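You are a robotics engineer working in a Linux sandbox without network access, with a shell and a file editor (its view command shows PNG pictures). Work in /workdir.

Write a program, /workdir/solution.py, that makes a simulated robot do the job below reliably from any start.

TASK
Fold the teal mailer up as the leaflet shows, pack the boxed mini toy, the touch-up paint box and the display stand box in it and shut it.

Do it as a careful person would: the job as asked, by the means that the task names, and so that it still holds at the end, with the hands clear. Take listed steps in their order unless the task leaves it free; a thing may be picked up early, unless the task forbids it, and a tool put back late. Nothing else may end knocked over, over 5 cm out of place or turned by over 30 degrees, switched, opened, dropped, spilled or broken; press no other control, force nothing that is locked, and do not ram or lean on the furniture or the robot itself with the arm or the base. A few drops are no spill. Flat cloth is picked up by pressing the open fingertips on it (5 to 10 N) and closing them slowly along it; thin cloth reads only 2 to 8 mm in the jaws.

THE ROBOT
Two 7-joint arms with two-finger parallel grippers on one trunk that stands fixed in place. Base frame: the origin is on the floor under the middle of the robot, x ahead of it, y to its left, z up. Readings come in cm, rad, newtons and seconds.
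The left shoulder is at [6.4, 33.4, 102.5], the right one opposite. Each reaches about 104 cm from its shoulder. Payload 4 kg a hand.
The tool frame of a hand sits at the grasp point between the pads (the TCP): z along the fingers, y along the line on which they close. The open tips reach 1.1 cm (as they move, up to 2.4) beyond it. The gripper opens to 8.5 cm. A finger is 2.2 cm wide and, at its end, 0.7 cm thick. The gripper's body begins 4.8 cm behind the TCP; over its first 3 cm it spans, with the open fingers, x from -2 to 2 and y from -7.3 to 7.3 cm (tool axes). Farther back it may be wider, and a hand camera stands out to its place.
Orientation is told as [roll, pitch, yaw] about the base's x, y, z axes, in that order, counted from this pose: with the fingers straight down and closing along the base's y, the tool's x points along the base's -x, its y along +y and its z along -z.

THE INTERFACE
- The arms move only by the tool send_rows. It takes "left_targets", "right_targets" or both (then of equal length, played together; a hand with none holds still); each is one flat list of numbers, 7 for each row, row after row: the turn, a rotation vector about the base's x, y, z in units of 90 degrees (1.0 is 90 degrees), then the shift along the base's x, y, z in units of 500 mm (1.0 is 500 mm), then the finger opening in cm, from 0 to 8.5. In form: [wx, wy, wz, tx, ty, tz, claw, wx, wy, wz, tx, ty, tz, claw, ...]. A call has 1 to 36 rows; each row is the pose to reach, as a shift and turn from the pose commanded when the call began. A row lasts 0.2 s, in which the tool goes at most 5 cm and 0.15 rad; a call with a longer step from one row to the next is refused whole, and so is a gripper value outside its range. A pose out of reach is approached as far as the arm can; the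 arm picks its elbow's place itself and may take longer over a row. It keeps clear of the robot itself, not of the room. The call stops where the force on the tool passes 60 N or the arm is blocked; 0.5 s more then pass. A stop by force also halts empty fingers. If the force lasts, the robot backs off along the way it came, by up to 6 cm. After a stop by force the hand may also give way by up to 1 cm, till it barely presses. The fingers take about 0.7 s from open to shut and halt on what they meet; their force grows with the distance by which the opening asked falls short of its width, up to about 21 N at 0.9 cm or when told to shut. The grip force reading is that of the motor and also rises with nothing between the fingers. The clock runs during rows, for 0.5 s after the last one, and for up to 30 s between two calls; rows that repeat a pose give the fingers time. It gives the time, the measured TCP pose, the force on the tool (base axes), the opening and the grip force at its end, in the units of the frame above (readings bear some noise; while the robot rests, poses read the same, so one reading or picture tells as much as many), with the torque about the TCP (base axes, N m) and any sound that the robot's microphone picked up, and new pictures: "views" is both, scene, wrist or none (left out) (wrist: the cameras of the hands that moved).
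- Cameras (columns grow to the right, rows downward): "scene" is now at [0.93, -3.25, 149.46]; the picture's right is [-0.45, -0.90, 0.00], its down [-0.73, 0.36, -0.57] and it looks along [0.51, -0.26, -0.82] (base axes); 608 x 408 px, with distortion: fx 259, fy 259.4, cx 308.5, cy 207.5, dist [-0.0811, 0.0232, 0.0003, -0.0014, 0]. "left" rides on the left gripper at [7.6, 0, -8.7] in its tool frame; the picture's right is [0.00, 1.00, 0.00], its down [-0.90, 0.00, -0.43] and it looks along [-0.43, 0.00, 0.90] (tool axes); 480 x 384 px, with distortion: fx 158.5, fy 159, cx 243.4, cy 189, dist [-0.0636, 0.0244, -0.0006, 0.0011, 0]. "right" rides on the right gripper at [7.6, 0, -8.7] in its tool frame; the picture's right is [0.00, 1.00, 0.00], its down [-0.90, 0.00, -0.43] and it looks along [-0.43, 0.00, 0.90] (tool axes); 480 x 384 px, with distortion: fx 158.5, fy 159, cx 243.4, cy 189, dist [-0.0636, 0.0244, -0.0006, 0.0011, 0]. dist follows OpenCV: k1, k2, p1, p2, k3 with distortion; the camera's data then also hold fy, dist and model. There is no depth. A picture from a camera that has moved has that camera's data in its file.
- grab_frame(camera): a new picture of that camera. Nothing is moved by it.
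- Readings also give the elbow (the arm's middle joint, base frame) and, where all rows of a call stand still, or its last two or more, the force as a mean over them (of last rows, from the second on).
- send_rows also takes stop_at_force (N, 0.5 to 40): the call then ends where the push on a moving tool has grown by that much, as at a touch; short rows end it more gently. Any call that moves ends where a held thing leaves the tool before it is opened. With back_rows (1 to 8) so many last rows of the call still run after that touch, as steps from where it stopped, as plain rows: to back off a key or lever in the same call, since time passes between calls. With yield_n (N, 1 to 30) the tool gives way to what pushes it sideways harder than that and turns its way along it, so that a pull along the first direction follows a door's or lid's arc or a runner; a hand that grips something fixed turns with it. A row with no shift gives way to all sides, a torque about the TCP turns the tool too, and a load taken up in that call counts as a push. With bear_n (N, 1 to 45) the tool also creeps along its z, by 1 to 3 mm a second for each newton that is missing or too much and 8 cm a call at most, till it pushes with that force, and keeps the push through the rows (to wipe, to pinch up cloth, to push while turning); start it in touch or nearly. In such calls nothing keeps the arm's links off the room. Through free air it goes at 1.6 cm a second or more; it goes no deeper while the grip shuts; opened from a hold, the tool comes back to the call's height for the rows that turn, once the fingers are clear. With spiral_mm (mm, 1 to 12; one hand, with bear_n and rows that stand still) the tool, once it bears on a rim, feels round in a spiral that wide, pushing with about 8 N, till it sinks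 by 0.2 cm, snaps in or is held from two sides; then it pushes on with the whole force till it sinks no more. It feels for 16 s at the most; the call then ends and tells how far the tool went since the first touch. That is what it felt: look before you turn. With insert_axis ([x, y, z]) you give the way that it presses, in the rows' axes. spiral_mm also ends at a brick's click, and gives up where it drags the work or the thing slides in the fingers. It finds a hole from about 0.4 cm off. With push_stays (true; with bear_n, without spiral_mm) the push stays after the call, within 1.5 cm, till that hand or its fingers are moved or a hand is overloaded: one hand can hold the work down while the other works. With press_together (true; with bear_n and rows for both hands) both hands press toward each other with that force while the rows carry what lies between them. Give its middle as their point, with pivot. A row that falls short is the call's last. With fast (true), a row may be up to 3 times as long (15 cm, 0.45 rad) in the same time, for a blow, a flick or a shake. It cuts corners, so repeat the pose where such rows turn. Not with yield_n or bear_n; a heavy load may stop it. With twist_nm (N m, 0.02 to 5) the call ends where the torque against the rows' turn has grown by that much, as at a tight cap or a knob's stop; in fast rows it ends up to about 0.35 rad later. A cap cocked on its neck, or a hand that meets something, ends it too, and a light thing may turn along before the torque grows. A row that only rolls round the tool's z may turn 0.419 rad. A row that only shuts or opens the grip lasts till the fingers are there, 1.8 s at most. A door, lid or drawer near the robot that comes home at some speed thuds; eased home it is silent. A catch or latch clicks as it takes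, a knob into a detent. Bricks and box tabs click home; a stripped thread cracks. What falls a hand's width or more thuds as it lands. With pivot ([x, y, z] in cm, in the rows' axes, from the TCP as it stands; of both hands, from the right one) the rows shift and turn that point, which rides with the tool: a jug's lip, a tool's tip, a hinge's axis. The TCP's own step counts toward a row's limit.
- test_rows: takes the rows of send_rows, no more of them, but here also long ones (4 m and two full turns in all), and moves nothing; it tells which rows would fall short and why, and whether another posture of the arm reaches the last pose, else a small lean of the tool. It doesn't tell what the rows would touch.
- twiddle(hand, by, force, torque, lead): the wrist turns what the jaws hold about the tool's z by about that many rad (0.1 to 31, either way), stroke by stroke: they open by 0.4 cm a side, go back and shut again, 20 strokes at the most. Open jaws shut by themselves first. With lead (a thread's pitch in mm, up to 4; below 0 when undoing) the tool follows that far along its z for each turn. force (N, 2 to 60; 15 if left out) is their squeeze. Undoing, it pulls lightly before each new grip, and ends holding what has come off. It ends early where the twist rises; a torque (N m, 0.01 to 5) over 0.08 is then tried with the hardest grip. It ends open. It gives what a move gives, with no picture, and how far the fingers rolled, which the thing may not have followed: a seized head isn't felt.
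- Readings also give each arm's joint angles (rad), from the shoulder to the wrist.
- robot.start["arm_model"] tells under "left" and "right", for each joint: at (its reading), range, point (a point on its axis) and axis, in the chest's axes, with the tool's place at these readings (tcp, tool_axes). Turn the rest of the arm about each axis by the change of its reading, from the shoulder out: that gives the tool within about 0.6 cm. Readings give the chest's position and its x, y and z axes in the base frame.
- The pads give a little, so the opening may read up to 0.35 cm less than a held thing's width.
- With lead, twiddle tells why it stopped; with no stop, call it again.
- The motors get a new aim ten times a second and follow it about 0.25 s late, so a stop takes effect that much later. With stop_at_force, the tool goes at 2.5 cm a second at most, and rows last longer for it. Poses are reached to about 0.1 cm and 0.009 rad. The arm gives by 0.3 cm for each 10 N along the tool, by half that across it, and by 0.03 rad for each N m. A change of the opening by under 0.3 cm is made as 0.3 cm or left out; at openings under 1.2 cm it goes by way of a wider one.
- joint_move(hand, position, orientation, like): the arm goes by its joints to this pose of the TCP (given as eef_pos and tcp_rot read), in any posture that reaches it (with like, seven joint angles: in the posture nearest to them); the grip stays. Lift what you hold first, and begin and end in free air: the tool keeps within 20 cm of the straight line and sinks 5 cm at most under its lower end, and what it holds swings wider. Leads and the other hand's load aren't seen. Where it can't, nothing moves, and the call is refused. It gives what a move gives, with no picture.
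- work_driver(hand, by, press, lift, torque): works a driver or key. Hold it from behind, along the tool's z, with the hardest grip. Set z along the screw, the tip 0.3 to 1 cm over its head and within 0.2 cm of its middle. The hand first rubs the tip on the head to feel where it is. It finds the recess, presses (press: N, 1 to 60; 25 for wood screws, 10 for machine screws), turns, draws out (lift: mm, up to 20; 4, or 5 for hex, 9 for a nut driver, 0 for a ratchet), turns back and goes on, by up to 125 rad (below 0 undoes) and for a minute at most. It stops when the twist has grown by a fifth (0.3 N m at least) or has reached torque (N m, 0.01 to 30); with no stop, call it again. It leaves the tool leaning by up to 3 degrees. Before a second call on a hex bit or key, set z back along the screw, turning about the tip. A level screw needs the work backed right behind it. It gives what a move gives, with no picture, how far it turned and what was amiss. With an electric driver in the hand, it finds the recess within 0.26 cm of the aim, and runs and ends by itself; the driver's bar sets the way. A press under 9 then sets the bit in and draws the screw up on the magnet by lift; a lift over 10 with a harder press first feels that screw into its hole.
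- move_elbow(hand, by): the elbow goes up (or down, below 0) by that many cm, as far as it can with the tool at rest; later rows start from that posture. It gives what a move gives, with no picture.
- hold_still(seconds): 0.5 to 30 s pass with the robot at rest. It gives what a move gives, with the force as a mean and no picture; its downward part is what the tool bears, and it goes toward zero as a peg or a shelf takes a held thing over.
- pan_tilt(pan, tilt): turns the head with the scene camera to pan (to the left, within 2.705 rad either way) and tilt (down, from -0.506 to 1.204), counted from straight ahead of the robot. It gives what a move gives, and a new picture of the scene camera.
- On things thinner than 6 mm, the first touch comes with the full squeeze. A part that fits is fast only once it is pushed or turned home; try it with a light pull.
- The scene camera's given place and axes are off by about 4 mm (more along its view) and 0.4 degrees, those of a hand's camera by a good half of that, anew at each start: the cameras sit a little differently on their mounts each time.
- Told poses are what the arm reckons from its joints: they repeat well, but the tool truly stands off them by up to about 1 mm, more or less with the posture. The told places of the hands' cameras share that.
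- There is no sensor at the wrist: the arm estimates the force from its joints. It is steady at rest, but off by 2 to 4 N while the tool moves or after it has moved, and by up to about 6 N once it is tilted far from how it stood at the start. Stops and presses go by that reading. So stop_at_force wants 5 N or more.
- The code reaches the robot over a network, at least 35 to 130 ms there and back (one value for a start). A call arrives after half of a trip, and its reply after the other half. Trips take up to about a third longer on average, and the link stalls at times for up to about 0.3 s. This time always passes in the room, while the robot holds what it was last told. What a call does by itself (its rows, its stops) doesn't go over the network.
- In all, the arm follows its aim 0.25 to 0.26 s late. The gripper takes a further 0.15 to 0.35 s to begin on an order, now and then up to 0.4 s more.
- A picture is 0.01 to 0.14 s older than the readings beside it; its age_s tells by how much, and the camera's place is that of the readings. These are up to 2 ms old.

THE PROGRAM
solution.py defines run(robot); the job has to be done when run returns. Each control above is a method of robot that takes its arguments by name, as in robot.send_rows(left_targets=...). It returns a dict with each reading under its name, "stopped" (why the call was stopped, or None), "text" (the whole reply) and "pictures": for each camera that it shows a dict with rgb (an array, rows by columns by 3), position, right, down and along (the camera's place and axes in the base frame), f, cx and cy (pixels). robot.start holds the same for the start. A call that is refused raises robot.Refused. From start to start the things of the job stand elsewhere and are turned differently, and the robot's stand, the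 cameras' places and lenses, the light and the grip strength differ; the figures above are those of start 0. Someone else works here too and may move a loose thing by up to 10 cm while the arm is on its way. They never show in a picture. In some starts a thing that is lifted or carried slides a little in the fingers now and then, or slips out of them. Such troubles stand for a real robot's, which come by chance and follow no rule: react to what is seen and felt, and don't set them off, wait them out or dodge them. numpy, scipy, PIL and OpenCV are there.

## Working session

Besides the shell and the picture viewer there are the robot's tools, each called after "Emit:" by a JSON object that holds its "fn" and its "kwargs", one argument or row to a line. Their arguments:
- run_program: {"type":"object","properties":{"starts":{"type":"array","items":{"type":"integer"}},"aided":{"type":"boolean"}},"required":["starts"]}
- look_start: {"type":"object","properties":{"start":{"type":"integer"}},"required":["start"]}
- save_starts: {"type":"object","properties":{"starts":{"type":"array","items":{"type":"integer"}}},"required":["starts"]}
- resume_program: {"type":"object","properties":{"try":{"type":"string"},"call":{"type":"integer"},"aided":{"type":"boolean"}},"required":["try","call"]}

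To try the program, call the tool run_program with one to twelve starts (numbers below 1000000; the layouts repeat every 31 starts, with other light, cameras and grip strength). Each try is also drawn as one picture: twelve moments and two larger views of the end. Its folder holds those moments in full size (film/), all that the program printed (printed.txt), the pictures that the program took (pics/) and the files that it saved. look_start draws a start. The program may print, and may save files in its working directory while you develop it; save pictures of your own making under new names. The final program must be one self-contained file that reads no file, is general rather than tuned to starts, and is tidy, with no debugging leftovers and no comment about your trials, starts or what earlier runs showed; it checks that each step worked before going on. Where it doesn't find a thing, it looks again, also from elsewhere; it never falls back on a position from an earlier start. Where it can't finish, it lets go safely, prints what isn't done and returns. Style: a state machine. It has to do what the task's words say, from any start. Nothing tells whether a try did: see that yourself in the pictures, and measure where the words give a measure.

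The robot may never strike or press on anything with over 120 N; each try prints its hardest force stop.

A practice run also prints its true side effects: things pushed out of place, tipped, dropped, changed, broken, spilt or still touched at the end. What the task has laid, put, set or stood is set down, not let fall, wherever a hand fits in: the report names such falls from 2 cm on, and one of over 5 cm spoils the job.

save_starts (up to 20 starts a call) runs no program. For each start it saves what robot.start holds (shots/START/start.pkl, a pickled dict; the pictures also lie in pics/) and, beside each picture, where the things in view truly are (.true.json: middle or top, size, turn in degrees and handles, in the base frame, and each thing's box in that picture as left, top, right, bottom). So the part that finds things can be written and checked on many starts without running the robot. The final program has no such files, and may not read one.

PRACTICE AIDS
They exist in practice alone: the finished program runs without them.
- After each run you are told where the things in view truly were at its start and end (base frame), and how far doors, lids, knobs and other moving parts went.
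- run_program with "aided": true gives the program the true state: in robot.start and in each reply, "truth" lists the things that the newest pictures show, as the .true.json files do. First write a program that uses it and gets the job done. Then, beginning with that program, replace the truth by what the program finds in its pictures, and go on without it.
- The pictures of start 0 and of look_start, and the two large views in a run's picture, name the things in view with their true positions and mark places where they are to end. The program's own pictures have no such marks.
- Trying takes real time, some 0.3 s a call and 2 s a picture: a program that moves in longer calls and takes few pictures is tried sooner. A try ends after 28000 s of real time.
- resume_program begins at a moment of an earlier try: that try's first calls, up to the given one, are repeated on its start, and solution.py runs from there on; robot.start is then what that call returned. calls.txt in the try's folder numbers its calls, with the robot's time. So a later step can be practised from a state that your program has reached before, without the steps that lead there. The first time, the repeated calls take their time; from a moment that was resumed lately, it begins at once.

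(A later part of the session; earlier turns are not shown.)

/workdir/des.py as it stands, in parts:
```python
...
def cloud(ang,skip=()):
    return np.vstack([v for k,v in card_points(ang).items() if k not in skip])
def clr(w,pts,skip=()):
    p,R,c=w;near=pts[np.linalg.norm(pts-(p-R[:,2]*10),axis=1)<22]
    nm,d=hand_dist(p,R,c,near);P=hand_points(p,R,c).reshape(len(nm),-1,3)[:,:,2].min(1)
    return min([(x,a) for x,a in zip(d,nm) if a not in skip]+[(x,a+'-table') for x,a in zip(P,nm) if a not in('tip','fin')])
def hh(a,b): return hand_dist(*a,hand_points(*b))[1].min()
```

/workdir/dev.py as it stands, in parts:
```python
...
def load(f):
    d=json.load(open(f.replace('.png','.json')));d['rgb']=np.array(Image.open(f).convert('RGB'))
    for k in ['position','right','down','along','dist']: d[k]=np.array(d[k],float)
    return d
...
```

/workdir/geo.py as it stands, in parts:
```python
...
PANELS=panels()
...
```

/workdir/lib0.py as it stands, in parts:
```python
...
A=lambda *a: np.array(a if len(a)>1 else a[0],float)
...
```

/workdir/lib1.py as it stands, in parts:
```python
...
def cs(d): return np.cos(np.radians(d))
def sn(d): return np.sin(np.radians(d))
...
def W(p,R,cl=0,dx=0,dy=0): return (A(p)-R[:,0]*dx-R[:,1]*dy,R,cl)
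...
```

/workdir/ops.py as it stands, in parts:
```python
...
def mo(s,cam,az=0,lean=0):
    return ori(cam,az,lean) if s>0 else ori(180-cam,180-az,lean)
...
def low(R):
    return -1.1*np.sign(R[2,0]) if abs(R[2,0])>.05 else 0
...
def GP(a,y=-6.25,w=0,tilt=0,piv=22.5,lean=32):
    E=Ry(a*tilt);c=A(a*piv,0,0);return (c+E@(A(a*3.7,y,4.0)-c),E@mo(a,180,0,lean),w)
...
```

```bash
cd /workdir && cat lib0.py lib1.py ops.py exp.py mk.sh
```

```text
import numpy as np
np.set_printoptions(suppress=True,linewidth=200)
import numpy as np, cv2, pickle
from scipy.spatial.transform import Rotation as Rot
R0=np.diag([-1.,1,-1])
A=lambda *a: np.array(a if len(a)>1 else a[0],float)
def rot(rpy): return Rot.from_euler('xyz',rpy).as_matrix()@R0
def rpy(R): return Rot.from_matrix(R@R0).as_euler('xyz')
def unit(v): v=A(v);return v/np.linalg.norm(v)
def Rz(d): return Rot.from_euler('z',d,degrees=True).as_matrix()
def Rx(d): return Rot.from_euler('x',d,degrees=True).as_matrix()
def Ry(d): return Rot.from_euler('y',d,degrees=True).as_matrix()
def tool(z,x):
    z=unit(z);x=A(x);x=unit(x-z*(x@z));return np.array([x,np.cross(z,x),z]).T
def tip(w): return 1.1+np.sqrt(5.715**2-(w/2-.51)**2)-4.315
H=('left','right')
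def expm(a,t):
    K=np.array([[0,-a[2],a[1]],[a[2],0,-a[0]],[-a[1],a[0],0]]);return np.eye(3)+np.sin(t)*K+(1-np.cos(t))*K@K
class Arm:
    def __init__(s,st,h):
        m=st['arm_model'][h];s.q0=A(m['at']);s.lim=A(m['range'])[:,1];s.lo=A(m['range'])[:,0]
        c=A(st['chest position']);s.pt=A(m['point'])+c;s.ax=A(m['axis']);s.ax/=np.linalg.norm(s.ax,axis=1)[:,None]
        s.tcp=A(m['tcp'])+c;s.R=rot(st[h+'_tcp_rot'])
    def fk(s,q):
        R=np.eye(3);t=np.zeros(3);P=[];Z=[]
        for i in range(7):
            P.append(R@s.pt[i]+t);Z.append(R@s.ax[i])
            E=expm(s.ax[i],q[i]-s.q0[i]);t=t+R@(s.pt[i]-E@s.pt[i]);R=R@E
        return R@s.tcp+t,R@s.R,A(P),A(Z)
    def ik(s,p,R,q,n=60):
        q=A(q)
        for _ in range(n):
            x,Q,P,Z=s.fk(q);e=np.r_[(p-x)/30,Rot.from_matrix(R@Q.T).as_rotvec()]
            if np.abs(e).max()<3e-4:break
            J=np.vstack([np.cross(Z,x-P).T/30,Z.T])
            d=J.T@np.linalg.solve(J@J.T+2e-3*np.eye(6),e);q=q+d/max(1,np.abs(d).max()/.4)
            q[[0,2,4,6]]=(q[[0,2,4,6]]+np.pi)%(2*np.pi)-np.pi
            q[[1,3,5]]=np.clip(q[[1,3,5]],s.lo[[1,3,5]],s.lim[[1,3,5]])
        return q,np.abs(e).max()

class Bot:
    def __init__(s,robot):
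        s.r=robot;s.s=robot.start;s.cmd={};s.T={}
        for h in H: s.sync(h)
        s.claw={h:min(8.5,s.s[h+'_gripper_width']) for h in H}
        s.note(s.s)
        s.arm={h:Arm(s.s,h) for h in H} if 'arm_model' in s.s else None
    def note(s,r):
        s.s={**s.s,**r}
        tr=r.get('truth') or []
        if isinstance(tr,dict): tr=tr['things']
        s.fresh=[t['name'] for t in tr]
        for t in tr: s.T[t['name']]=t
    def sync(s,h): s.cmd[h]=(A(s.s[h+'_eef_pos']),rot(s.s[h+'_tcp_rot']))
    def frame(s,c=None,yaw=None):
        if c is None: m=s.T['teal mailer'];c=m['centre'];yaw=m['yaw']
        s.o=A(c[0],c[1],74.);s.F=Rz(yaw)
    def at(s,h): return s.F.T@(A(s.s[h+'_eef_pos'])-s.o)
    def path(s,h,wps,v,w):
        p,R=s.cmd[h];c=s.claw[h];out=[]
        for q,Q,cl in wps:
            Q=s.F@Q; cl=c if cl is None else cl
            q=s.o+s.F@A(q)-Q[:,2]*tip(cl)
            rv=Rot.from_matrix(Q@R.T).as_rotvec()
            out.append((p,R,c,q,rv,cl,int(max(np.linalg.norm(q-p)/v,np.linalg.norm(rv)/w,abs(cl-c)/2))+1))
            p,R,c=q,Q,cl
        return out
    def go(s,left=None,right=None,v=4.,w=.13,views=None,tag=None,**kw):
        P={h:s.path(h,x,v,w) for h,x in zip(H,(left,right)) if x}
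        rows={h:[] for h in P}
        for k in range(max(len(x) for x in P.values())):
            n=max(x[k][6] for x in P.values() if k<len(x))
            for h,x in P.items():
                if k>=len(x): rows[h]+=[rows[h][-1]]*n;continue
                p,R,c,q,rv,cl,_=x[k]
                for i in range(1,n+1): rows[h].append((p+(q-p)*i/n,Rot.from_rotvec(rv*i/n).as_matrix()@R,c+(cl-c)*i/n))
        N=len(next(iter(rows.values())))
        for i in range(0,N,36):
            a=dict(kw)
            for h in rows:
                p,R=s.cmd[h];f=[]
                for q,Q,c in rows[h][i:i+36]: f+=list(Rot.from_matrix(Q@R.T).as_rotvec()/(np.pi/2))+list((q-p)/50)+[c]
                a[h+'_targets']=[float(x) for x in f]
            if views and i+36>=N: a['views']=views
            r=s.r.send_rows(**a);s.note(r)
            bad=[l for l in r['text'].split('\n') if l and 'joints allow' not in l and not l.startswith(('time_s','left_','right_','chest','head pan','stopped','picture','truth'))]
            for h in rows:
                q,Q,c=rows[h][min(i+36,N)-1];s.cmd[h]=(q,Q);s.claw[h]=c
                if any(h in l and 'reach' in l for l in bad): s.sync(h)
            if r['stopped']:
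                print('   ',r['stopped'][:230])
                for h in (H if 'limit' in r['stopped'] else rows): s.sync(h)
            if bad: print('   !!',bad)
            if any('reach' in l for l in bad): break
            if r['stopped']: break
        s.act=list(rows)[0] if len(rows)==1 else None
        if tag: s.show(tag)
        return r
    def show(s,tag):
        r=s.s;o=f"[{r['time_s']}] {tag}: "
        for h in H:
            R=s.F.T@rot(r[h+'_tcp_rot']);w=r[h+'_gripper_width']
            o+=f"{h[0]}(%.2f %.2f %.2f)F(%.0f %.0f %.0f)w{w:.1f} "%(*(s.at(h)+R[:,2]*tip(w)),*(s.F.T@A(r[h+'_contact_force'])))
        o0=o
        act=getattr(s,'act',None)
        if act: o0=f"[{r['time_s']}] {tag}: "+[x for x in o.split(': ')[1].replace(' r(','|r(').split('|') if x[0]==act[0]][0]
        last=s.__dict__.setdefault('last',{});ch=[n for n in sorted(s.fresh) if 'now' in s.T[n] and abs(s.T[n]['now']-last.get(n,0))>1.5]
        for n in ch: last[n]=s.T[n]['now']
        ab=lambda n:''.join(x[0] for x in n.split()[2:]).upper() if 'lid'!=n.split()[-1] else 'LID'
        o=' '.join(f"{ab(n)}={s.T[n]['now']:.0f}" for n in ch)
        if 'teal mailer' in s.fresh:
            m=s.T['teal mailer'];o+=f" | M{(s.F.T@(A(m['centre'])-s.o)).round(1)} yaw{m['yaw']} t{m['tilt']}"
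        print(o0,o.replace(' LFE=-0','').replace(' RFE=-0',''))
    def jm(s,h,q,Q,like=None):
        Q=s.F@Q;p=s.o+s.F@A(q)-Q[:,2]*tip(s.claw[h])
        a=dict(hand=h,position=[float(x) for x in p],orientation=[float(x) for x in rpy(Q)])
        if like is not None or s.arm:
            j,e=s.arm[h].ik(p,Q,s.s[h+'_joint angles']) if like is None else (like,0)
            a['like']=[float(x) for x in np.clip(j,-3.05,3.05)]
        r=s.r.joint_move(**a);s.note(r);s.cmd[h]=(p,Q);print('   jm',h,r[h+'_joint angles'],r['stopped'])
        if np.linalg.norm(A(r[h+'_eef_pos'])-p)>.3: print('   jm off');s.sync(h)
CAMP=A(7.6,0,-8.7);CAMR=np.array([[0,1,0],[-0.9025,0,-0.4306],[-0.4306,0,0.9025]]).T
def campose(c,look,down,claw=8.5):
    a=unit(A(look)-c);r=unit(np.cross(down,a));d=np.cross(a,r)
    R=np.array([r,d,a]).T@CAMR.T
    return A(c)-R@CAMP+R[:,2]*tip(claw),R
# additions on top of lib0
from scipy.spatial.transform import Rotation as Rot
DOWN=np.diag([1.,-1,-1])
def ori(cam,az=0,lean=0):
    a=np.radians(az);return Rot.from_rotvec(np.radians(lean)*A(-np.sin(a),np.cos(a),0)).as_matrix()@Rz(cam)@DOWN
def split(R):
    u=-R[:,2];lean=np.degrees(np.arccos(np.clip(u[2],-1,1)));az=np.degrees(np.arctan2(u[1],u[0]))
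    x=(ori(0,az,lean)@DOWN).T@R[:,0];return np.degrees(np.arctan2(x[1],x[0])),az,lean
def wrap(a): return (a+180)%360-180
SH={'left':A(6.4,33.4,102.5),'right':A(6.4,-33.4,102.5)}
def cs(d): return np.cos(np.radians(d))
def sn(d): return np.sin(np.radians(d))
class Bot2(Bot):
    def __init__(s,robot):
        Bot.__init__(s,robot)
        if s.arm is None: s.arm={h:Arm(ARMDATA,h) for h in H}
    def cur(s,h):
        p,R=s.cmd[h];return s.F.T@(p+R[:,2]*tip(s.claw[h])-s.o),s.F.T@R
    def route(s,h,q,Q,cl=None,z=None):
        p,R=s.cur(h);q=A(q);z=max(p[2],q[2]) if z is None else z
        def out(x,R):
            d=s.F@(x-R[:,2]*30)+s.o-SH[h];d=s.F.T@d;return np.degrees(np.arctan2(d[1],d[0]))
        c0,a0,l0=split(R);c1,a1,l1=split(Q)
        o0,o1=out(p,R),out(q,Q);o1=o0+wrap(o1-o0)
        c0=o0+wrap(c0-o0);c1=o1+wrap(c1-o1)
        v0,v1=l0*A(cs(a0),sn(a0)),l1*A(cs(a1),sn(a1));w=[]
        if z>p[2]+.05: w.append((A(p[0],p[1],z),R,None))
        n=int(abs(c1-c0)/30)+2;z0=max(z,p[2]);z1=max(z,q[2])
        for t in np.arange(1,n+1)/n:
            v=v0+(v1-v0)*t;x=p+(q-p)*t
            w.append((A(x[0],x[1],z0+(z1-z0)*t),ori(c0+(c1-c0)*t,np.degrees(np.arctan2(v[1],v[0])),np.hypot(*v)),cl))
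        if z>q[2]+.05: w.append((q,Q,cl))
        return w
    def wait(s,t): s.note(s.r.hold_still(seconds=t))
    def pic(s,cam,tag):
        s.note(s.r.grab_frame(camera=cam));s.show(tag)
def W(p,R,cl=0,dx=0,dy=0): return (A(p)-R[:,0]*dx-R[:,1]*dy,R,cl)
MOCK=False
def hint(b,name=None,moving=None,shift=None,**ang):
    if not MOCK: return
    r=b.r
    if name: r.name=name
    if moving is not None: r.moving=moving
    r.ang.update(ang)
    if shift is not None:
        m=r.T['teal mailer'];r.place(A(m['centre'])+b.F@A(shift[0],shift[1],0),m['yaw']+shift[2])
HAND={1:'right',-1:'left'}
def mo(s,cam,az=0,lean=0):
    return ori(cam,az,lean) if s>0 else ori(180-cam,180-az,lean)
def mv(b,h,wps,**k): return b.go(**{h:wps},**k)
def to(b,h,w,z=None,**k): return b.go(**{h:b.route(h,*w,z)},**k)
def low(R):
    return -1.1*np.sign(R[2,0]) if abs(R[2,0])>.05 else 0
def hold(b,h,x,y,R,depth=1.6,z=12,tag='hold',z0=.8):
    to(b,h,W((x,y,z0),R,0,low(R)),z)
    d=b.F.T@(SH[h]-b.o)-A(x,y,0);d=unit(d*A(1,1,0))
    mv(b,h,([W((x,y,.8),R,0,low(R))] if z0>.8 else [])+[W(A(x,y,.25-depth)+d*depth*.2,R,0,low(R))],v=.6,tag=tag)
def up(b,h,z,d=(0,0)):
    p,R=b.cur(h);mv(b,h,[(A(p[0],p[1],z),R,None)]+([(A(p[0]+d[0],p[1]+d[1],z),R,None)] if any(d) else []))
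    if np.linalg.norm(b.cmd[h][0]-A(b.s[h+'_eef_pos']))>.4: b.sync(h)
def look(b,tag,fr=True):
    for c in('scene','left','right'):
        b.note(b.r.grab_frame(camera=c))
        if 'teal mailer' in b.fresh: break
    b.show(tag)
    if fr: b.frame()
def drag(b,s,d):
    h=HAND[-s];R=mo(-s,180,0,35);hint(b,'drag')
    hold(b,h,-s*4,3.5,R,.6)
    p,_=b.cur(h);mv(b,h,[(p+A(d[0],d[1],0),R,0)],v=.8);hint(b,shift=(d[0]*.77,d[1]*.77,0));up(b,h,3);look(b,'dragged')
QF=ori(90,-90,25)
def swing(b,s):
    h=HAND[s];hint(b,'swing');hold(b,HAND[-s],-s*4,10.2,mo(-s,90,0,35),1.8,3)
    def P(a,r=17.3): return W((s*5,6.15-r*cs(a),.13+r*sn(a)),QF,0,1.1)
    to(b,h,W((s*5,-14,-2.8),QF,0,1.1),8);hint(b,moving=True)
    mv(b,h,[P(-9.5,17.6),P(-3,17.4),P(5)],v=1,tag='5',views='wrist')
    mv(b,h,[P(a,17) for a in(15,30,45,60,68)],v=2,tag='68',views='both')
    b.wait(4)
    mv(b,h,[P(a,17) for a in(60,45,30,15)]+[P(15,22)],v=3,tag='rel',views='both')
    up(b,HAND[-s],8);look(b,'swung');hint(b,moving=False,back=35)
def front(b,s):
    h=HAND[s];hint(b,'front');hold(b,HAND[-s],-s*5,3.5,mo(-s,180,0,40),1.7,8,z0=5)
    def P(r,a,x): return W((s*x,-6.15-r*cs(a)-.13*sn(a),.13+r*sn(a)-.13*cs(a)),QF,0,1.1)
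    to(b,h,W((s*5,-14,-2.8),QF,0,1.1));hint(b,moving=True)
    mv(b,h,[P(5.9,-29,5),P(5.3,-10,5),P(5.2,5,5)],v=.8,tag='5',views='wrist')
    mv(b,h,[P(5.1,20,5),P(5,45,5.5),P(5,70,6.5)],v=1,tag='70',views='wrist')
    mv(b,h,[P(5,a,7) for a in (90,115,130,143)],v=1.5,tag='143',views='wrist')
    b.wait(6)
    mv(b,h,[P(5,a,7) for a in (125,105,85,65)]+[P(9,60,7)],v=2);hint(b,moving=False,front=85);up(b,HAND[-s],12,(-s*12,0));look(b,'front done')
def back(b,s,a0=22):
    h=HAND[s];g=HAND[-s];hint(b,'back')
    hold(b,g,-s*20,0,mo(-s,110,-50,30),1.8,12)
    Q=mo(s,180,0,28);Q2=mo(s,180,25,25)
    def P(a,x=11.7,r=14): return W((s*x,6.15+r*cs(a)+.9*sn(a),r*sn(a)-.2*cs(a)),Q,0,1.1)
    def S(a,x,r): return W((s*x,6.15+r*cs(a)+.7+.13*sn(a),r*sn(a)-.13*cs(a)),Q2,0,-1.1)
    to(b,h,P(a0,17),18);hint(b,moving=True)
    mv(b,h,[P(a) for a in np.linspace(a0,118,7)],v=2.5,tag='118',views='both')
    mv(b,h,[S(128,11,13),S(136,7.5,11),S(142,5,8),S(146,4,5.5)],v=1.5,tag='slid',views='both')
    mv(b,h,[S(155,4,5.5)],v=.5);b.wait(5);look(b,'held',False);mv(b,h,[S(146,4,5.5),S(138,5,8),S(130,7.5,11),S(122,11,13)]+[P(a) for a in (110,95,80,70)]+[P(70,18)],v=2,tag='rel',views='both')
    hint(b,moving=False,back=88);look(b,'back done')
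def side_hold(b,s,z=14): hold(b,HAND[s],s*19.8,0,mo(s,110,-50,30),1.9,z)
def ears(b,s):
    h=HAND[s];n='R' if s>0 else 'L';hint(b,'ears'+n,front=80,back=85)
    for t,Q,nm in((1,mo(s,143,-30,47),'back'),(-1,mo(s,180,0,5),'front')):
        y=6.45 if t>0 else 6.7
        def P(f,r=4.2): return (A(s*(9+r*cs(f)),t*(y-r*sn(f)),2.8),Q,0)
        Q0=mo(s,150,0,47)
        if t>0: to(b,h,(A(s*17,11,3.2),Q0,0),14);w=[(A(s*12.2,11,2.9),Q0,0),(A(s*12.6,7.2,2.8),Q0,0),(P(20,4.4)[0],mo(s,147,-15,47),0)]
        else: to(b,h,P(-35,5),9);w=[P(-27,5.3),P(0,4.7),P(20,4.4)]
        hint(b,moving=True)
        mv(b,h,w+[P(f) for f in(45,70,95,115,135)],v=1.3,tag=nm+'135',views='both');b.wait(5)
        mv(b,h,[P(f) for f in(115,95,70,45)]+[P(30,7)],v=2,tag='rel',views='both');hint(b,moving=False,**{nm+'ear'+n:85})
    up(b,h,14)
def GP(a,y=-6.25,w=0,tilt=0,piv=22.5,lean=32):
    E=Ry(a*tilt);c=A(a*piv,0,0);return (c+E@(A(a*3.7,y,4.0)-c),E@mo(a,180,0,lean),w)
def grip(b,a,y0=-7.3):
    h=HAND[a];hint(b,'grip');w=GP(a,y0,4)
    to(b,h,(w[0]+A(0,0,5),w[1],4),14);mv(b,h,[w],v=2);hint(b,moving=True);mv(b,h,[GP(a,-6.6,1.5),GP(a)]);mv(b,h,[GP(a)]*3,tag='grip')
def ungrip(b,a):
    h=HAND[a];mv(b,h,[GP(a,-6.6,3)]*2);up(b,h,13)
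def roll(b,s,second=False):
    h=HAND[s];g=HAND[-s];n='R' if s>0 else 'L';hint(b,'roll'+n,moving=True)
    def F(x,z,w,l=10,t=22,y=0): return W((s*x,y,z),Ry(s*l)@ori(90,-90,t),w,0,s*(-w/2))
    def P(a,l,t,r=11.4,y=0): return F(9.3+r*cs(a)+.9*sn(a),r*sn(a)-.6*cs(a),0,l,t,y)
    def C(a,w=None):
        x=9+4.8*cs(a)+(.125+.7*(a<180))*sn(a);z=6.4+4.8*sn(a)-.15*cs(a)
        return F(x,z,min(6.6,max(.9,9.5-x+min(1.3,(270-a)/40))) if w is None else w)
    to(b,h,F(26,2,0,40,0),14)
    K=dict(tilt=9.5,piv=9.4) if second else dict(tilt=7,piv=22.5)
    mv(b,g,[GP(-s,**K)],v=1,w=.04,tag='lifted',views='both')
    mv(b,h,[F(21.3,1.8,0,40,0)],v=1.5,tag='under',views='wrist')
    b.go(**{g:[GP(-s,tilt=K['tilt']/2,piv=K['piv']),GP(-s)],h:[P(15,40,0,11.8),P(25,40,0,11.6)]},v=1,tag='25',views='both')
    mv(b,h,[P(35,40,4),P(45,40,8),P(60,33,14),P(75,22,19),P(92,10,22)],v=1.5,tag='92',views='both')
    mv(b,h,[C(a) for a in(105,120,135,150,165,180)],v=1.2,tag='180',views='both')
    mv(b,h,[C(a) for a in(195,210,225,240)],v=.8,tag='240',views='wrist')
    Q=ori(90,-90,22)
    mv(b,h,[C(255),W((s*8.98,0,2.),Q,1.5)],v=1.2,tag='265',views='both')
    mv(b,h,[W((s*8.98,0,2.),Q,0)],tag='pinch',views='both')
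    mv(b,h,[W((s*8.98,0,2),Q,3)]);up(b,h,10);hint(b,moving=False,**{'outer'+n:90,'top'+n:90,'inner'+n:90});look(b,'rolled')
def stage(b,s,c,yaw,x=4.5,cam=180):
    h=HAND[s];hint(b,'stage',moving=True);Q=mo(s,cam)
    to(b,h,(A(s*x,-7,8.5),Q,4),14);mv(b,h,[(A(s*x,-6.7,3.3),Q,4)],v=2);mv(b,h,[(A(s*x,-6.25,3.3),Q,0)]);mv(b,h,[(A(s*x,-6.25,3.3),Q,0)]*3,tag='grip')
    d=b.F.T@(A(c[0],c[1],74)-b.o);da=wrap(yaw-np.degrees(np.arctan2(b.F[1,0],b.F[0,0])))
    mv(b,h,[(d*t+Rz(da*t)@A(s*x,-6.25,3.3+.2*(t<1)),Rz(da*t)@Q,0) for t in(.01,.25,.5,.75,.99,1)],v=2,w=.08,tag='moved')
    hint(b,shift=(d[0],d[1],da));b.frame(c,yaw)
    mv(b,h,[(A(s*x,-6.6,3.3),Q,3.5)]);up(b,h,12);hint(b,moving=False)

def seat(b,s):
    h=HAND[s];Q=ori(90,-90,22);hint(b,'seat')
    P=lambda z:W((s*8.95,0,z),Q,0,low(Q))
    to(b,h,P(7.5),10);hint(b,moving=True)
    for z in(6.2,5.6): mv(b,h,[P(z)],v=.5,tag=f'seat{z}',views='wrist')
    mv(b,h,[P(10)],tag='off',views='both');hint(b,moving=False)
def run(robot):
    b=Bot2(robot)
    b.F=np.eye(3);b.o=A(0,0,74);b.frame((55.2,-0.0),-88);b.claw['right']=0;b.claw['left']=0
    for i in range(3):
        b.wait(2.5);b.note(robot.grab_frame(camera='right'));b.show('wait');print(b.s['right_gripper_force'])
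    p,R=b.cur('right')
    for t in(8,16,0,16,0):
        mv(b,'right',[(p,Ry(t)@R,0)]*3,w=.06,tag=f't{t}',views='wrist')
    for z in(.6,0):
        mv(b,'right',[(p+A(0,0,z),R,0)]*3,v=.3,tag=f'z{z}',views='wrist')
cat lib0.py armdata.py lib1.py ops.py exp.py > solution.py
```

```bash
cd /workdir && cat geo.py mock.py des.py t.py sh.py dev.py; ls runs | tail -8; ls runs/033_start21; tail -12 runs/033_start21/calls.txt
```

```text
def rrect(x0,x1,y0,y1): return [(x0,y0),(x1,y0),(x1,y1),(x0,y1)]
# name: parent, hinge point, outward direction, outline (flat blank)
def panels():
    P={'base':(None,None,None,rrect(-9.3,9.3,-6.15,6.15)),
       'front':('base',(0,-6.15),(0,-1),rrect(-9,9,-12.4,-6.15)),
       'back':('base',(0,6.15),(0,1),rrect(-9,9,6.15,12.4)),
       'lid':('back',(0,12.4),(0,1),rrect(-8.2,8.2,12.4,24.3)),
       'flap':('lid',(0,24.3),(0,1),[(-7.7,24.3),(7.7,24.3),(7.7,28.5),(7.2,29.5),(6.2,29.9),(-6.2,29.9),(-7.2,29.5),(-7.7,28.5)])}
    for s,n in((-1,'L'),(1,'R')):
        m=lambda o:[(s*x,y) for x,y in o]
        for t,w in((-1,'front'),(1,'back')):
            P[w+'ear'+n]=(w,(s*9,0),(s,0),m([(9,t*6.45),(14.7,t*6.45),(14.7,t*10.75),(12,t*12.25),(9,t*12.25)]))
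        P['outer'+n]=('base',(s*9.3,0),(s,0),m(rrect(9.3,15.65,-6.15,6.15)))
        P['top'+n]=('outer'+n,(s*15.65,0),(s,0),m(rrect(15.65,16.3,-5.9,5.9)))
        P['inner'+n]=('top'+n,(s*16.3,0),(s,0),m([(16.3,-5.8),(22.52,-5.6),(22.52,5.6),(16.3,5.8)]))
        P['wing'+n]=('lid',(s*8.2,0),(s,0),m([(8.2+d,12.4+t) for t,d in[(.1,0),(.7,1.7),(2,3.3),(3.7,4.6),(5.5,5.4),(9.2,5.4),(11.1,0)]]))
    return P
PANELS=panels()
def pose_panels(ang):
    T={}
    for n,(par,p,d,o) in PANELS.items():
        if par is None:
            T[n]=(np.eye(3),np.zeros(3));continue
        R,t=T[par];p=A(p[0],p[1],.125);E=Rot.from_rotvec(np.radians(ang.get(n,0))*A(d[1],-d[0],0)).as_matrix()
        T[n]=(R@E,t+R@(p-E@p))
    return T
def _fill(o,st=.6):
    o=A(o);pts=[]
    for a,b in zip(o,np.roll(o,-1,0)):
        n=int(np.linalg.norm(b-a)/.4)+1;pts+=[a+(b-a)*i/n for i in range(n)]
    c=o.astype(np.float32)
    for x in np.arange(o[:,0].min(),o[:,0].max(),st):
        for y in np.arange(o[:,1].min(),o[:,1].max(),st):
            if cv2.pointPolygonTest(c,(float(x),float(y)),False)>0: pts.append((x,y))
    return np.c_[A(pts),np.full(len(pts),.125)]
FILL={n:_fill(v[3]) for n,v in PANELS.items()}
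def card_points(ang):
    T=pose_panels(ang);return {n:FILL[n]@T[n][0].T+T[n][1] for n in T}
def hand_boxes(w):
    h=w/2;palm=7.2-1.3*(w/8.5)**2;B=[]
    for s in(-1,1):
        for nm,x,y0,y1,u0,u1 in[('tip',1.1,h,h+.7,0,.7),('fin',1.1,h,h+1.3,.7,4),('k1',2,h,min(7.3,h+3.3),4,5.6),('k2',2,h*.6,min(7.3,max(h+3.3,4.9)),5.6,7.2)]:
            B.append((nm,-x,x,min(s*y0,s*y1),max(s*y0,s*y1),u0,u1))
    k=6.3+min(1,h/3)
    B+=[('palm',-2,2,-3.7,3.7,palm,9),('k3',-2,2,-k,k,7.2,11),('body',-3.75,3.75,-4.2,4.2,9,15),('block',-6,-3,-2.5,2.5,10,15),('cam',3,9.5,-2.3,2.3,10,14),('vis',0,8,-4.5,4.5,15,19.5),('wrist',-4.5,4.5,-4.5,4.5,15,33)]
    b=A([x[1:] for x in B]);lo=np.c_[b[:,0],b[:,2],-b[:,5]];hi=np.c_[b[:,1],b[:,3],-b[:,4]]
    return [x[0] for x in B],(lo+hi)/2,(hi-lo)/2
def hand_dist(p,R,w,pts):
    nm,c,e=hand_boxes(w);q=np.abs(((pts-p)@R)[:,None]-c)-e
    d=np.linalg.norm(np.maximum(q,0),axis=2)+np.minimum(q.max(2),0)
    return nm,d.min(0)
_G=A([(a,b,c) for a in(-1,0,1) for b in(-1,0,1) for c in(-1,-.5,0,.5,1)])
def hand_points(p,R,w):
    nm,c,e=hand_boxes(w);return (c[:,None]+e[:,None]*_G).reshape(-1,3)@R.T+p
def card_clear(p,R,w,ang,skip=('tip','fin')):
    out=[]
    for n,pts in card_points(ang).items():
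        nm,d=hand_dist(p,R,w,pts);out+=[(x,a,n) for x,a in zip(d,nm) if a not in skip]
    P=hand_points(p,R,w).reshape(-1,len(_G),3);out+=[(x,a,'table') for x,a in zip(P[:,:,2].min(1),hand_boxes(w)[0]) if a not in skip and a!='tip']
    return min(out)
import sys,pickle,json,numpy as np
src=open('solution.py').read();G={};exec(src,G);exec(open('geo.py').read(),G)
globals().update({k:G[k] for k in 'A Rot rot rpy Arm tip hand_dist hand_points card_clear Rz'.split()})
def seg(a,b,n=10): return a+(b-a)*np.linspace(0,1,n)[:,None]
class Mock:
    class Refused(Exception): pass
    def __init__(s,n):
        st=pickle.load(open(f'shots/{n}/start.pkl','rb'));T={}
        for c in ['scene','left','right']:
            for t in json.load(open(f'shots/{n}/pics/000_{c}.true.json'))['things']: T[t['name']]=t
        s.T=T;st['truth']=list(T.values());s.start=st;s.s=dict(st);s.arm={h:Arm(st,h) for h in('left','right')};s.n=0;s.ang={};s.name=''
        s.cmd={h:(A(st[h+'_eef_pos']),rot(st[h+'_tcp_rot'])) for h in s.arm}
    def place(s,c,yaw): s.T['teal mailer']['centre']=list(c);s.T['teal mailer']['yaw']=yaw
    def set(s,h,p,R,q0):
        q,e=s.arm[h].ik(p,R,q0);s.cmd[h]=(p,R)
        w=[]
        if e>5e-3: w.append(f'err {e:.3f}')
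        if np.abs(q-q0).max()>3: w.append('wrap')
        if np.abs(q[[0,2,4,6]]).max()>3.0: w.append('lim')
        s.s[h+'_joint angles']=list(q.round(3));s.s[h+'_eef_pos']=list(p);s.s[h+'_tcp_rot']=list(rpy(R));return w,q
    def hand(s,h):
        p,R=s.cmd[h];w=s.s[h+'_gripper_width'];return p+R[:,2]*tip(min(w,8.5)),R,w
    def links(s,h):
        P=s.arm[h].fk(A(s.s[h+'_joint angles']))[2];return np.vstack([seg(P[1],P[3]),seg(P[3],P[5])])
    def gap(s):
        l,r=s.hand('left'),s.hand('right');a,b=s.links('left'),s.links('right')
        nm,d=hand_dist(*l,hand_points(*r))
        return min((d.min(),'hands '+nm[d.argmin()]),(hand_dist(*l,b)[1].min()-5.5,'lhand-rarm'),(hand_dist(*r,a)[1].min()-5.5,'rhand-larm'),(np.linalg.norm(a[:,None]-b,axis=2).min()-11,'arms'))
    def send_rows(s,**k):
        s.n+=1;c0=dict(s.cmd);told=set();g=(9,);cc=(9,)
        rows={h:A(k[h+'_targets']).reshape(-1,7) for h in s.arm if k.get(h+'_targets') is not None}
        m=s.T['teal mailer'];F=Rz(m['yaw']);o=A(m['centre'][0],m['centre'][1],74)
        for i in range(len(next(iter(rows.values())))):
            for h,r in rows.items():
                p,R=c0[h];x=r[i]
                w,q=s.set(h,p+x[3:6]*50,Rot.from_rotvec(x[:3]*np.pi/2).as_matrix()@R,A(s.s[h+'_joint angles']));s.s[h+'_gripper_width']=x[6]
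                if w and h not in told: print('MOCK',s.name,'call',s.n,h,'row',i,w,q.round(2));told.add(h)
                if s.ang is not None and not s.moving:
                    p,R,w=s.hand(h);cc=min(cc,card_clear(F.T@(p-o),F.T@R,w,s.ang)+(h,i))
            g=min(g,s.gap()+(i,))
        if g[0]<1.5: print('MOCK',s.name,'call',s.n,'gap %.1f'%g[0],g[1:])
        if cc[0]<.3 and cc[2]!='table': print('MOCK',s.name,'call',s.n,'card %.1f'%cc[0],cc[1:])
        return dict(s.s)
    moving=False
    def joint_move(s,hand,position,orientation,like=None):
        s.n+=1;w,q=s.set(hand,A(position),rot(orientation),A(like if like else s.s[hand+'_joint angles']))
        if w: print('MOCK jm',hand,w,q.round(2))
        return dict(s.s)
    def __getattr__(s,n): return lambda **k: dict(s.s)
G['Bot'].show=lambda s,t:None
G['MOCK']=True
G['run'](Mock(int(sys.argv[1])))
exec(open('lib0.py').read());exec(open('lib1.py').read());exec(open('geo.py').read());exec(open('ops.py').read())
import itertools
def cloud(ang,skip=()):
    return np.vstack([v for k,v in card_points(ang).items() if k not in skip])
def clr(w,pts,skip=()):
    p,R,c=w;near=pts[np.linalg.norm(pts-(p-R[:,2]*10),axis=1)<22]
    nm,d=hand_dist(p,R,c,near);P=hand_points(p,R,c).reshape(len(nm),-1,3)[:,:,2].min(1)
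    return min([(x,a) for x,a in zip(d,nm) if a not in skip]+[(x,a+'-table') for x,a in zip(P,nm) if a not in('tip','fin')])
def hh(a,b): return hand_dist(*a,hand_points(*b))[1].min()
exec(open('des.py').read())
box=dict(front=90,back=88,**{k+n:90 for k in('frontear','backear','outer','top','inner') for n in'LR'})
A_=GP(-1,lean=40)
fs=[-15,0,30,60,90,115,138]
C={f:cloud(dict(box,wingR=max(0,f+12))) for f in fs}
for f in fs:
    res=[]
    p=A(8.2+4.3*cs(f),6.55-4.3*sn(f),11.3)
    for cam in(90,120,150,180):
        for az in(0,-20,-40,-60):
            for l in(35,45,55,65):
                w=(p,mo(1,cam,az,l),0);d,n=clr(w,C[f],('tip',));res.append((round(min(d,1.)-l/100,2),round(d,1),n,cam,az,l))
    res.sort(reverse=True);print(f,[(*r[1:],) for r in res[:5]].__repr__().replace('np.float64',''))
import sys,glob
from dev import *
d,pat,a,n=sys.argv[1:5];fs=sorted(glob.glob(f'runs/{d}*/pics/*_{pat}.png'))
fs=fs[-int(a):][:int(n)];print([f.split('/')[-1][:3] for f in fs])
if pat=='scene':
    ims=[]
    for f in fs:
        p=load(f);import json
        c=[float(x) for x in sys.argv[5:7]] or [55,0];u,v=project(p,[c[0],c[1],80]).astype(int);ims.append(cv2.resize(p['rgb'][max(0,v-55):v+50,max(0,u-70):u+70],None,fx=3,fy=3,interpolation=cv2.INTER_CUBIC))
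    sheet(ims,'tmp/a.png',3)
else: sheet(fs,'tmp/a.png',3,.9)
import numpy as np, cv2, json, glob, pickle
from PIL import Image
def load(f):
    d=json.load(open(f.replace('.png','.json')));d['rgb']=np.array(Image.open(f).convert('RGB'))
    for k in ['position','right','down','along','dist']: d[k]=np.array(d[k],float)
    return d
def project(p,P):
    P=np.asarray(P,float)-p['position'];z=P@p['along'];z=np.where(z<1e-3,1e-3,z)
    x=P@p['right']/z;y=P@p['down']/z;k1,k2,p1,p2,k3=p['dist'];r=x*x+y*y
    g=1+k1*r+k2*r*r+k3*r**3
    return np.stack([p['f']*(x*g+2*p1*x*y+p2*(r+2*x*x))+p['cx'],p['fy']*(y*g+p1*(r+2*y*y)+2*p2*x*y)+p['cy']],-1)
def ortho(p,c,yaw,xr,yr,z,s):
    a=np.radians(yaw);X=np.array([np.cos(a),np.sin(a),0]);Y=np.array([-np.sin(a),np.cos(a),0])
    xs=np.arange(xr[0],xr[1],1/s);ys=np.arange(yr[1],yr[0],-1/s)
    P=np.array([c[0],c[1],z])+xs[None,:,None]*X+ys[:,None,None]*Y
    uv=project(p,P).astype(np.float32)
    return cv2.remap(p['rgb'],uv[...,0],uv[...,1],cv2.INTER_CUBIC)
def grid(im,xr,yr,s,step=2):
    im=im.copy()
    for x in range(int(xr[0]),int(xr[1])):
        if x%step==0:
            u=int(round((x-xr[0])*s));im[::4,u]=(255,0,0);cv2.putText(im,str(x),(u+2,12),0,.4,(255,255,0))
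    for y in range(int(yr[0])+1,int(yr[1])):
        if y%step==0:
            v=int(round((yr[1]-y)*s));im[v,::4]=(255,0,0);cv2.putText(im,str(y),(2,v-2),0,.4,(255,255,0))
    return im
def sheet(fs,out,cols=3,scale=1):
    ims=[Image.open(f).convert('RGB') if isinstance(f,str) else Image.fromarray(f) for f in fs]
    ims=[i.resize((int(i.width*scale),int(i.height*scale)),Image.LANCZOS) for i in ims]
    w=max(i.width for i in ims);h=max(i.height for i in ims)
    W=Image.new('RGB',(w*cols,h*((len(ims)+cols-1)//cols)))
    from PIL import ImageDraw
    for k,i in enumerate(ims):
        if isinstance(fs[k],str): ImageDraw.Draw(i).text((3,3),fs[k].split('/')[-1],fill=(255,255,0))
        W.paste(i,(w*(k%cols),h*(k//cols)))
    W.save(out)
026_start21
027_start21
028_start21
029_start21
030_start21
031_start21
032_start21
033_start21
calls.txt
film
film.png
pics
printed.txt
solution.py
125 296.0 s grab_frame
126 299.1 s hold_still
127 299.3 s grab_frame
128 302.4 s hold_still
129 302.5 s grab_frame
130 304.1 s send_rows
131 305.8 s send_rows
132 307.8 s send_rows
133 310.3 s send_rows
134 312.4 s send_rows
135 313.8 s send_rows
136 315.3 s send_rows
```

View /workdir/start0/pics/000_scene.png

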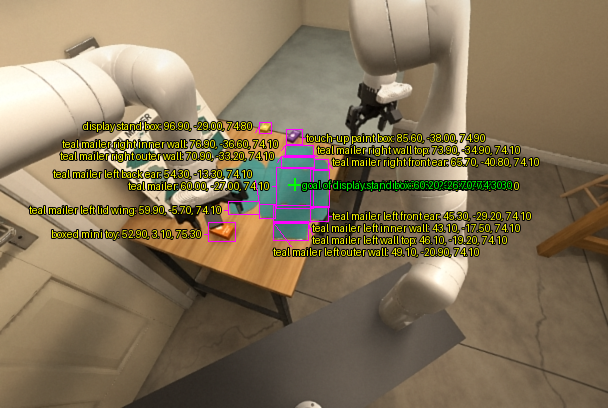

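View /workdir/runs/033_start21/film.png

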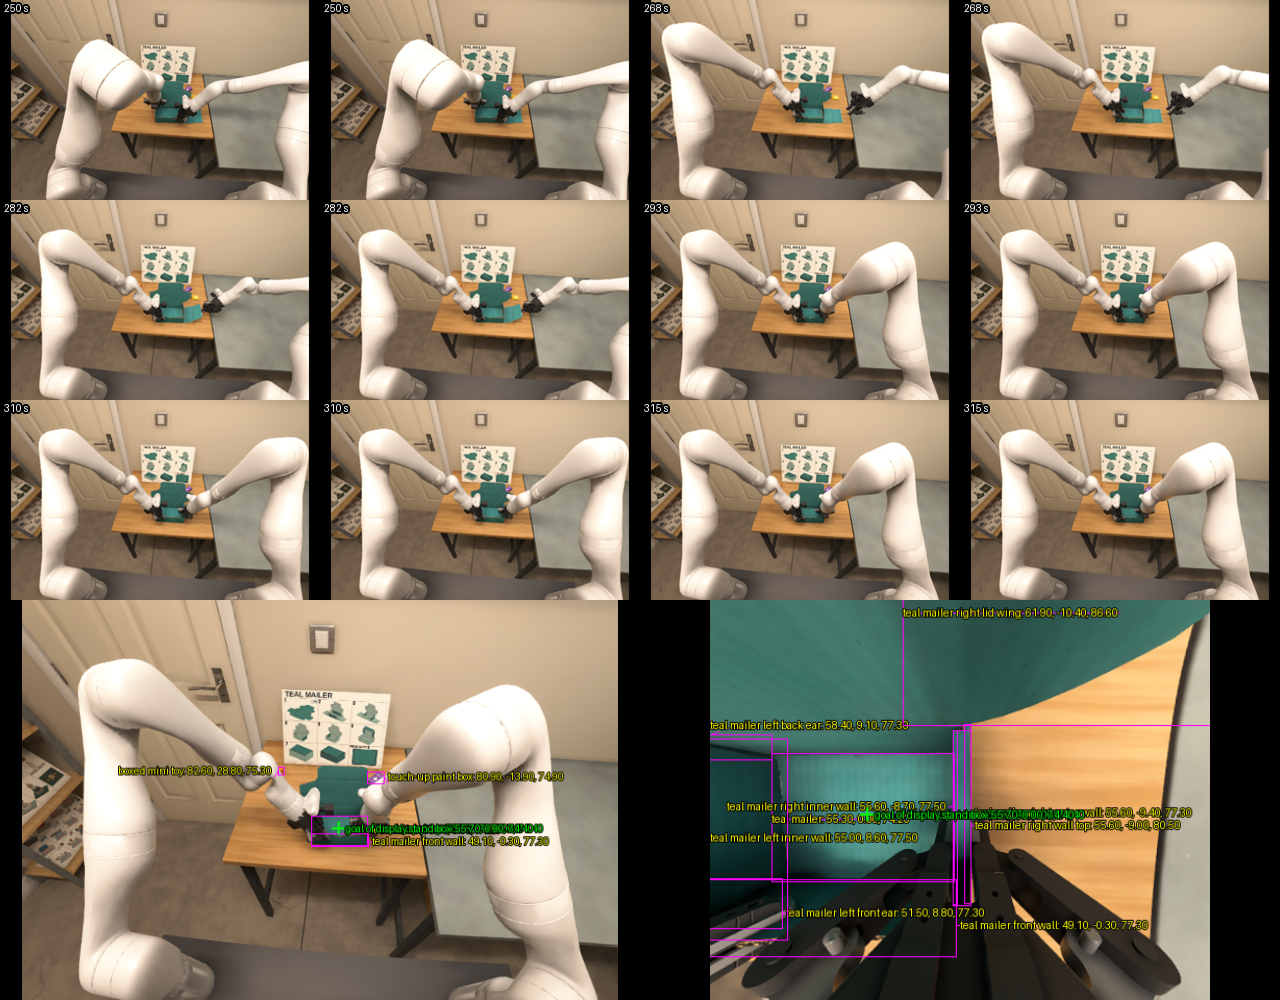

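```bash
cd /workdir && python3 -c "
import json
for c in ['scene']:
    d=json.load(open(f'shots/21/pics/000_{c}.true.json'))
    print({k:v for k,v in d.items() if k!='things'})
    for t in d['things']: print({k:v for k,v in t.items() if k not in ('box',)})
" | cut -c1-330; cat runs/033_start21/printed.txt | tail -20
```

```text
{'time_s': 0.0}
{'name': 'teal mailer', 'centre': [55.5, 1.6, 74.1], 'size': [18.6, 12.3, 0.3], 'yaw': -72.0, 'tilt': 0, 'foot_top_z': [74.0, 74.3]}
{'name': 'boxed mini toy', 'centre': [82.6, 28.8, 75.3], 'size': [4.2, 7.5, 2.6], 'yaw': -33.0, 'tilt': 0, 'foot_top_z': [74.0, 76.6]}
{'name': 'teal mailer inside', 'top': [55.9, 1.7, 74.3], 'size': [14.2, 9.6], 'yaw': -72.0}
{'name': 'touch-up paint box', 'centre': [80.9, -13.9, 74.9], 'size': [3.6, 7.0, 1.8], 'yaw': -131.0, 'tilt': 0, 'foot_top_z': [74.0, 75.8]}
{'name': 'display stand box', 'centre': [72.6, -19.1, 74.8], 'size': [3.6, 5.0, 1.6], 'yaw': 2.0, 'tilt': 0, 'foot_top_z': [74.0, 75.6]}
{'name': 'teal mailer right front ear', 'centre': [50.4, -12.4, 74.1], 'handles': [[51.4, -14.4, 74.1]], 'moves': 'turns', 'axis': [-0.95, -0.3, 0.0], 'pivot': [49.3, -9.8, 74.1], 'now': -0.0, 'shut_open': [90.0, 0.0]}
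{'name': 'teal mailer right inner wall', 'centre': [61.4, -16.9, 74.1], 'handles': [[62.1, -19.1, 74.1]], 'moves': 'turns', 'axis': [-0.95, -0.3, 0.0], 'pivot': [60.5, -13.9, 74.1], 'now': 0.0, 'shut_open': [90.0, 0.0]}
{'name': 'teal mailer right wall top', 'centre': [60.4, -13.6, 74.1], 'moves': 'turns', 'axis': [-0.95, -0.3, 0.0], 'pivot': [60.3, -13.3, 74.1], 'now': 0.0, 'shut_open': [90.0, 0.0]}
{'name': 'teal mailer right outer wall', 'centre': [59.3, -10.3, 74.1], 'moves': 'turns', 'axis': [-0.95, -0.3, 0.0], 'pivot': [58.4, -7.3, 74.1], 'now': 0.0, 'shut_open': [90.0, 0.0]}
{'name': 'teal mailer front wall', 'centre': [46.7, -1.2, 74.1], 'moves': 'turns', 'axis': [-0.3, 0.95, 0.0], 'pivot': [49.7, -0.3, 74.1], 'now': 0.0, 'shut_open': [90.0, 0.0]}
{'name': 'teal mailer left front ear', 'centre': [43.2, 10.0, 74.1], 'handles': [[42.9, 12.2, 74.1]], 'moves': 'turns', 'axis': [0.95, 0.3, 0.0], 'pivot': [43.8, 7.3, 74.1], 'now': -0.0, 'shut_open': [90.0, 0.0]}
{'name': 'teal mailer left inner wall', 'centre': [49.6, 20.1, 74.1], 'handles': [[48.9, 22.3, 74.1]], 'moves': 'turns', 'axis': [0.95, 0.3, 0.0], 'pivot': [50.5, 17.1, 74.1], 'now': 0.0, 'shut_open': [90.0, 0.0]}
{'name': 'teal mailer right back ear', 'centre': [67.8, -6.8, 74.1], 'handles': [[68.1, -9.0, 74.1]], 'moves': 'turns', 'axis': [-0.95, -0.3, 0.0], 'pivot': [67.2, -4.1, 74.1], 'now': 0.0, 'shut_open': [90.0, 0.0]}
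{'name': 'teal mailer left wall top', 'centre': [50.6, 16.8, 74.1], 'moves': 'turns', 'axis': [0.95, 0.3, 0.0], 'pivot': [50.8, 16.5, 74.1], 'now': 0.0, 'shut_open': [90.0, 0.0]}
{'name': 'teal mailer left outer wall', 'centre': [51.7, 13.5, 74.1], 'moves': 'turns', 'axis': [0.95, 0.3, 0.0], 'pivot': [52.7, 10.5, 74.1], 'now': 0.0, 'shut_open': [90.0, 0.0]}
{'name': 'teal mailer left back ear', 'centre': [60.7, 15.6, 74.1], 'handles': [[59.6, 17.5, 74.1]], 'moves': 'turns', 'axis': [0.95, 0.3, 0.0], 'pivot': [61.7, 13.0, 74.1], 'now': 0.0, 'shut_open': [90.0, 0.0]}
[295.9] wait: l(-3.40 -6.26 4.09)F(2 -0 0)w0.3 r(8.64 0.05 2.15)F(-3 -2 3)w2.5  BW=88 FW=90 LBE=90 LFE=90 LIW=98 LOW=90 LWT=81 RBE=90 RFE=90 RIW=70 ROW=89 RWT=93 | M[ 0.4 -0.   0.2] yaw-88.0 t0
22.8
[299.1] wait: l(-3.53 -6.23 4.08)F(0 -1 0)w0.3 r(8.89 0.08 2.17)F(1 -1 6)w1.7  RIW=100 RWT=73 | M[ 0.2 -0.   0.2] yaw-88.0 t0
23.2
[302.4] wait: l(-3.67 -6.20 4.07)F(-2 -1 -0)w0.3 r(9.08 0.09 2.14)F(2 -2 5)w0.9  RIW=108 | M[0.1 0.1 0.2] yaw-88.0 t0
21.2
[304.1] t8: r(9.05 0.10 2.11)F(-1 0 6)w1.2  RWT=71 | M[0.1 0.1 0.4] yaw-88.0 t2
[305.8] t16: r(8.91 0.09 2.12)F(-6 -0 4)w1.8  RWT=68 | M[0.2 0.2 0.5] yaw-89.0 t2
   !! ['heard: click, click']
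[307.8] t0: r(9.10 0.06 1.95)F(1 1 0)w0.9  RIW=99 RWT=81 | M[ 0.1 -0.   0.2] yaw-88.0 t0
[310.3] t16: r(8.86 0.09 2.01)F(-3 1 0)w1.8  RWT=79 | M[0.1 0.1 0.5] yaw-89.0 t2
[312.4] t0: r(9.03 0.07 1.91)F(2 -0 -0)w0.9  RIW=101 | M[0.  0.  0.3] yaw-88.0 t1
[313.8] z0.6: r(9.07 0.18 2.37)F(2 -1 -5)w0.9   | M[0.1 0.2 0.5] yaw-88.0 t1
[315.3] z0: r(9.01 0.13 1.92)F(1 -2 -0)w0.9   | M[0.  0.1 0.2] yaw-88.0 t0
```

```bash
cd /workdir && cat > t.py <<'E'
exec(open('des.py').read())
box=dict(front=90,back=88,**{k+n:90 for k in('frontear','backear','outer','top','inner') for n in'LR'})
A_=GP(-1,lean=40)
fs=[-15,0,30,60,90,115,138]
C={f:cloud(dict(box,wingR=max(0,f+12))) for f in fs}
for cam in(120,135,150,165):
  for l in(50,60):
    out=[]
    for f in fs:
        p=A(8.2+4.3*cs(f),6.55-4.3*sn(f),11.3);az=np.interp(f,[30,60,90,115,138],[0,-10,-25,-42,-60])
        w=(p,mo(1,cam,az,l),0);d,n=clr(w,C[f],('tip',));out.append('%.1f %s/%.0f'%(d,n,hh(A_,w)))
    print(cam,l,out)
# holder on wall top during tuck
def LP(th,t): return A(0,6.275-t*sn(th),6.375+t*cs(th))
def FP(th,ps,r): return LP(th,11.9)+r*A(0,-sn(th+ps),cs(th+ps))
st=[(0,0),(0,50),(0,105),(20,105),(40,105),(63,105),(75,98),(90,90)]
C=[cloud(dict(box,wingR=85,wingL=85,lid=a,flap=p)) for a,p in st]
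for cam in(0,180):
  for l in(15,25,35):
    for y in(-2,-4.5):
        R=mo(-1,cam,0,l);w=W((-9.3,y,6.7),R,0,low(R))
        C=[cloud(dict(box,wingR=88,wingL=88,lid=a,flap=p),skip=[k for k in PANELS if k not in('lid','flap','wingL','wingR')]) for a,p in st]
        print(cam,l,y,['%.1f %s'%clr(w,c) for c in C])
E
python3 t.py
```

```text
120 50 ['-0.3 fin/19', '-0.4 fin/19', '-0.0 fin/17', '0.4 fin/15', '0.4 fin/12', '0.5 fin/8', '0.8 fin/5']
120 60 ['-0.3 fin/19', '-0.3 fin/19', '0.1 fin/17', '0.6 fin/15', '0.6 fin/12', '0.8 fin/9', '1.0 fin/5']
135 50 ['-0.4 fin/19', '-0.4 fin/19', '0.0 fin/17', '0.3 fin/15', '0.4 fin/11', '0.6 fin/8', '0.7 fin/5']
135 60 ['-0.4 fin/19', '-0.3 fin/19', '0.1 fin/17', '0.5 fin/15', '0.7 fin/12', '0.8 fin/9', '0.9 fin/6']
150 50 ['-0.4 fin/19', '-0.4 fin/18', '0.1 fin/17', '0.2 fin/15', '0.4 fin/12', '0.7 fin/9', '0.5 fin/6']
150 60 ['-0.4 fin/19', '-0.3 fin/19', '0.2 fin/17', '0.5 fin/15', '0.6 fin/12', '1.0 fin/9', '0.8 fin/7']
165 50 ['-0.3 fin/19', '-0.3 fin/18', '-0.0 fin/17', '0.2 fin/15', '0.6 fin/12', '0.6 fin/9', '0.4 fin/5']
165 60 ['-0.3 fin/19', '-0.2 fin/19', '0.2 fin/17', '0.3 fin/15', '0.8 fin/13', '0.8 fin/10', '0.7 fin/5']
0 15 -2 ['-0.5 k2', '-0.5 k2', '-0.5 k2', '-0.7 k1', '-0.7 k1', '-0.7 k1', '-0.5 fin', '0.3 tip']
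0 15 -4.5 ['-0.2 k3', '-0.2 k3', '-0.2 k3', '-0.5 k2', '-0.8 k1', '-0.7 k1', '-0.5 fin', '0.2 tip']
0 25 -2 ['-0.0 k1', '-0.0 k1', '-0.0 k1', '-0.1 k1', '-0.5 fin', '-0.4 fin', '-0.4 fin', '0.5 tip']
0 25 -4.5 ['0.9 k2', '0.9 k2', '0.9 k2', '0.0 k1', '-0.1 k1', '-0.4 fin', '-0.3 fin', '0.4 tip']
0 35 -2 ['0.7 k1', '0.7 k1', '0.7 k1', '0.5 fin', '-0.3 fin', '-0.2 fin', '-0.2 fin', '0.6 tip']
0 35 -4.5 ['1.8 k2', '1.8 k2', '1.8 k2', '0.7 k1', '0.3 fin', '-0.2 fin', '-0.2 tip', '0.6 tip']
180 15 -2 ['-0.5 k2', '-0.5 k2', '-0.5 k2', '-0.7 k1', '-0.7 k1', '-0.7 k1', '-0.5 fin', '0.3 tip']
180 15 -4.5 ['-0.2 k3', '-0.2 k3', '-0.2 k3', '-0.5 k2', '-0.8 k1', '-0.7 k1', '-0.5 fin', '0.2 tip']
180 25 -2 ['-0.0 k1', '-0.0 k1', '-0.0 k1', '-0.1 k1', '-0.5 fin', '-0.4 fin', '-0.4 fin', '0.5 tip']
180 25 -4.5 ['0.9 k2', '0.9 k2', '0.9 k2', '0.0 k1', '-0.1 k1', '-0.4 fin', '-0.3 fin', '0.4 tip']
180 35 -2 ['0.7 k1', '0.7 k1', '0.7 k1', '0.5 fin', '-0.3 fin', '-0.2 fin', '-0.2 fin', '0.6 tip']
180 35 -4.5 ['1.8 k2', '1.8 k2', '1.8 k2', '0.7 k1', '0.3 fin', '-0.2 fin', '-0.2 tip', '0.6 tip']
```

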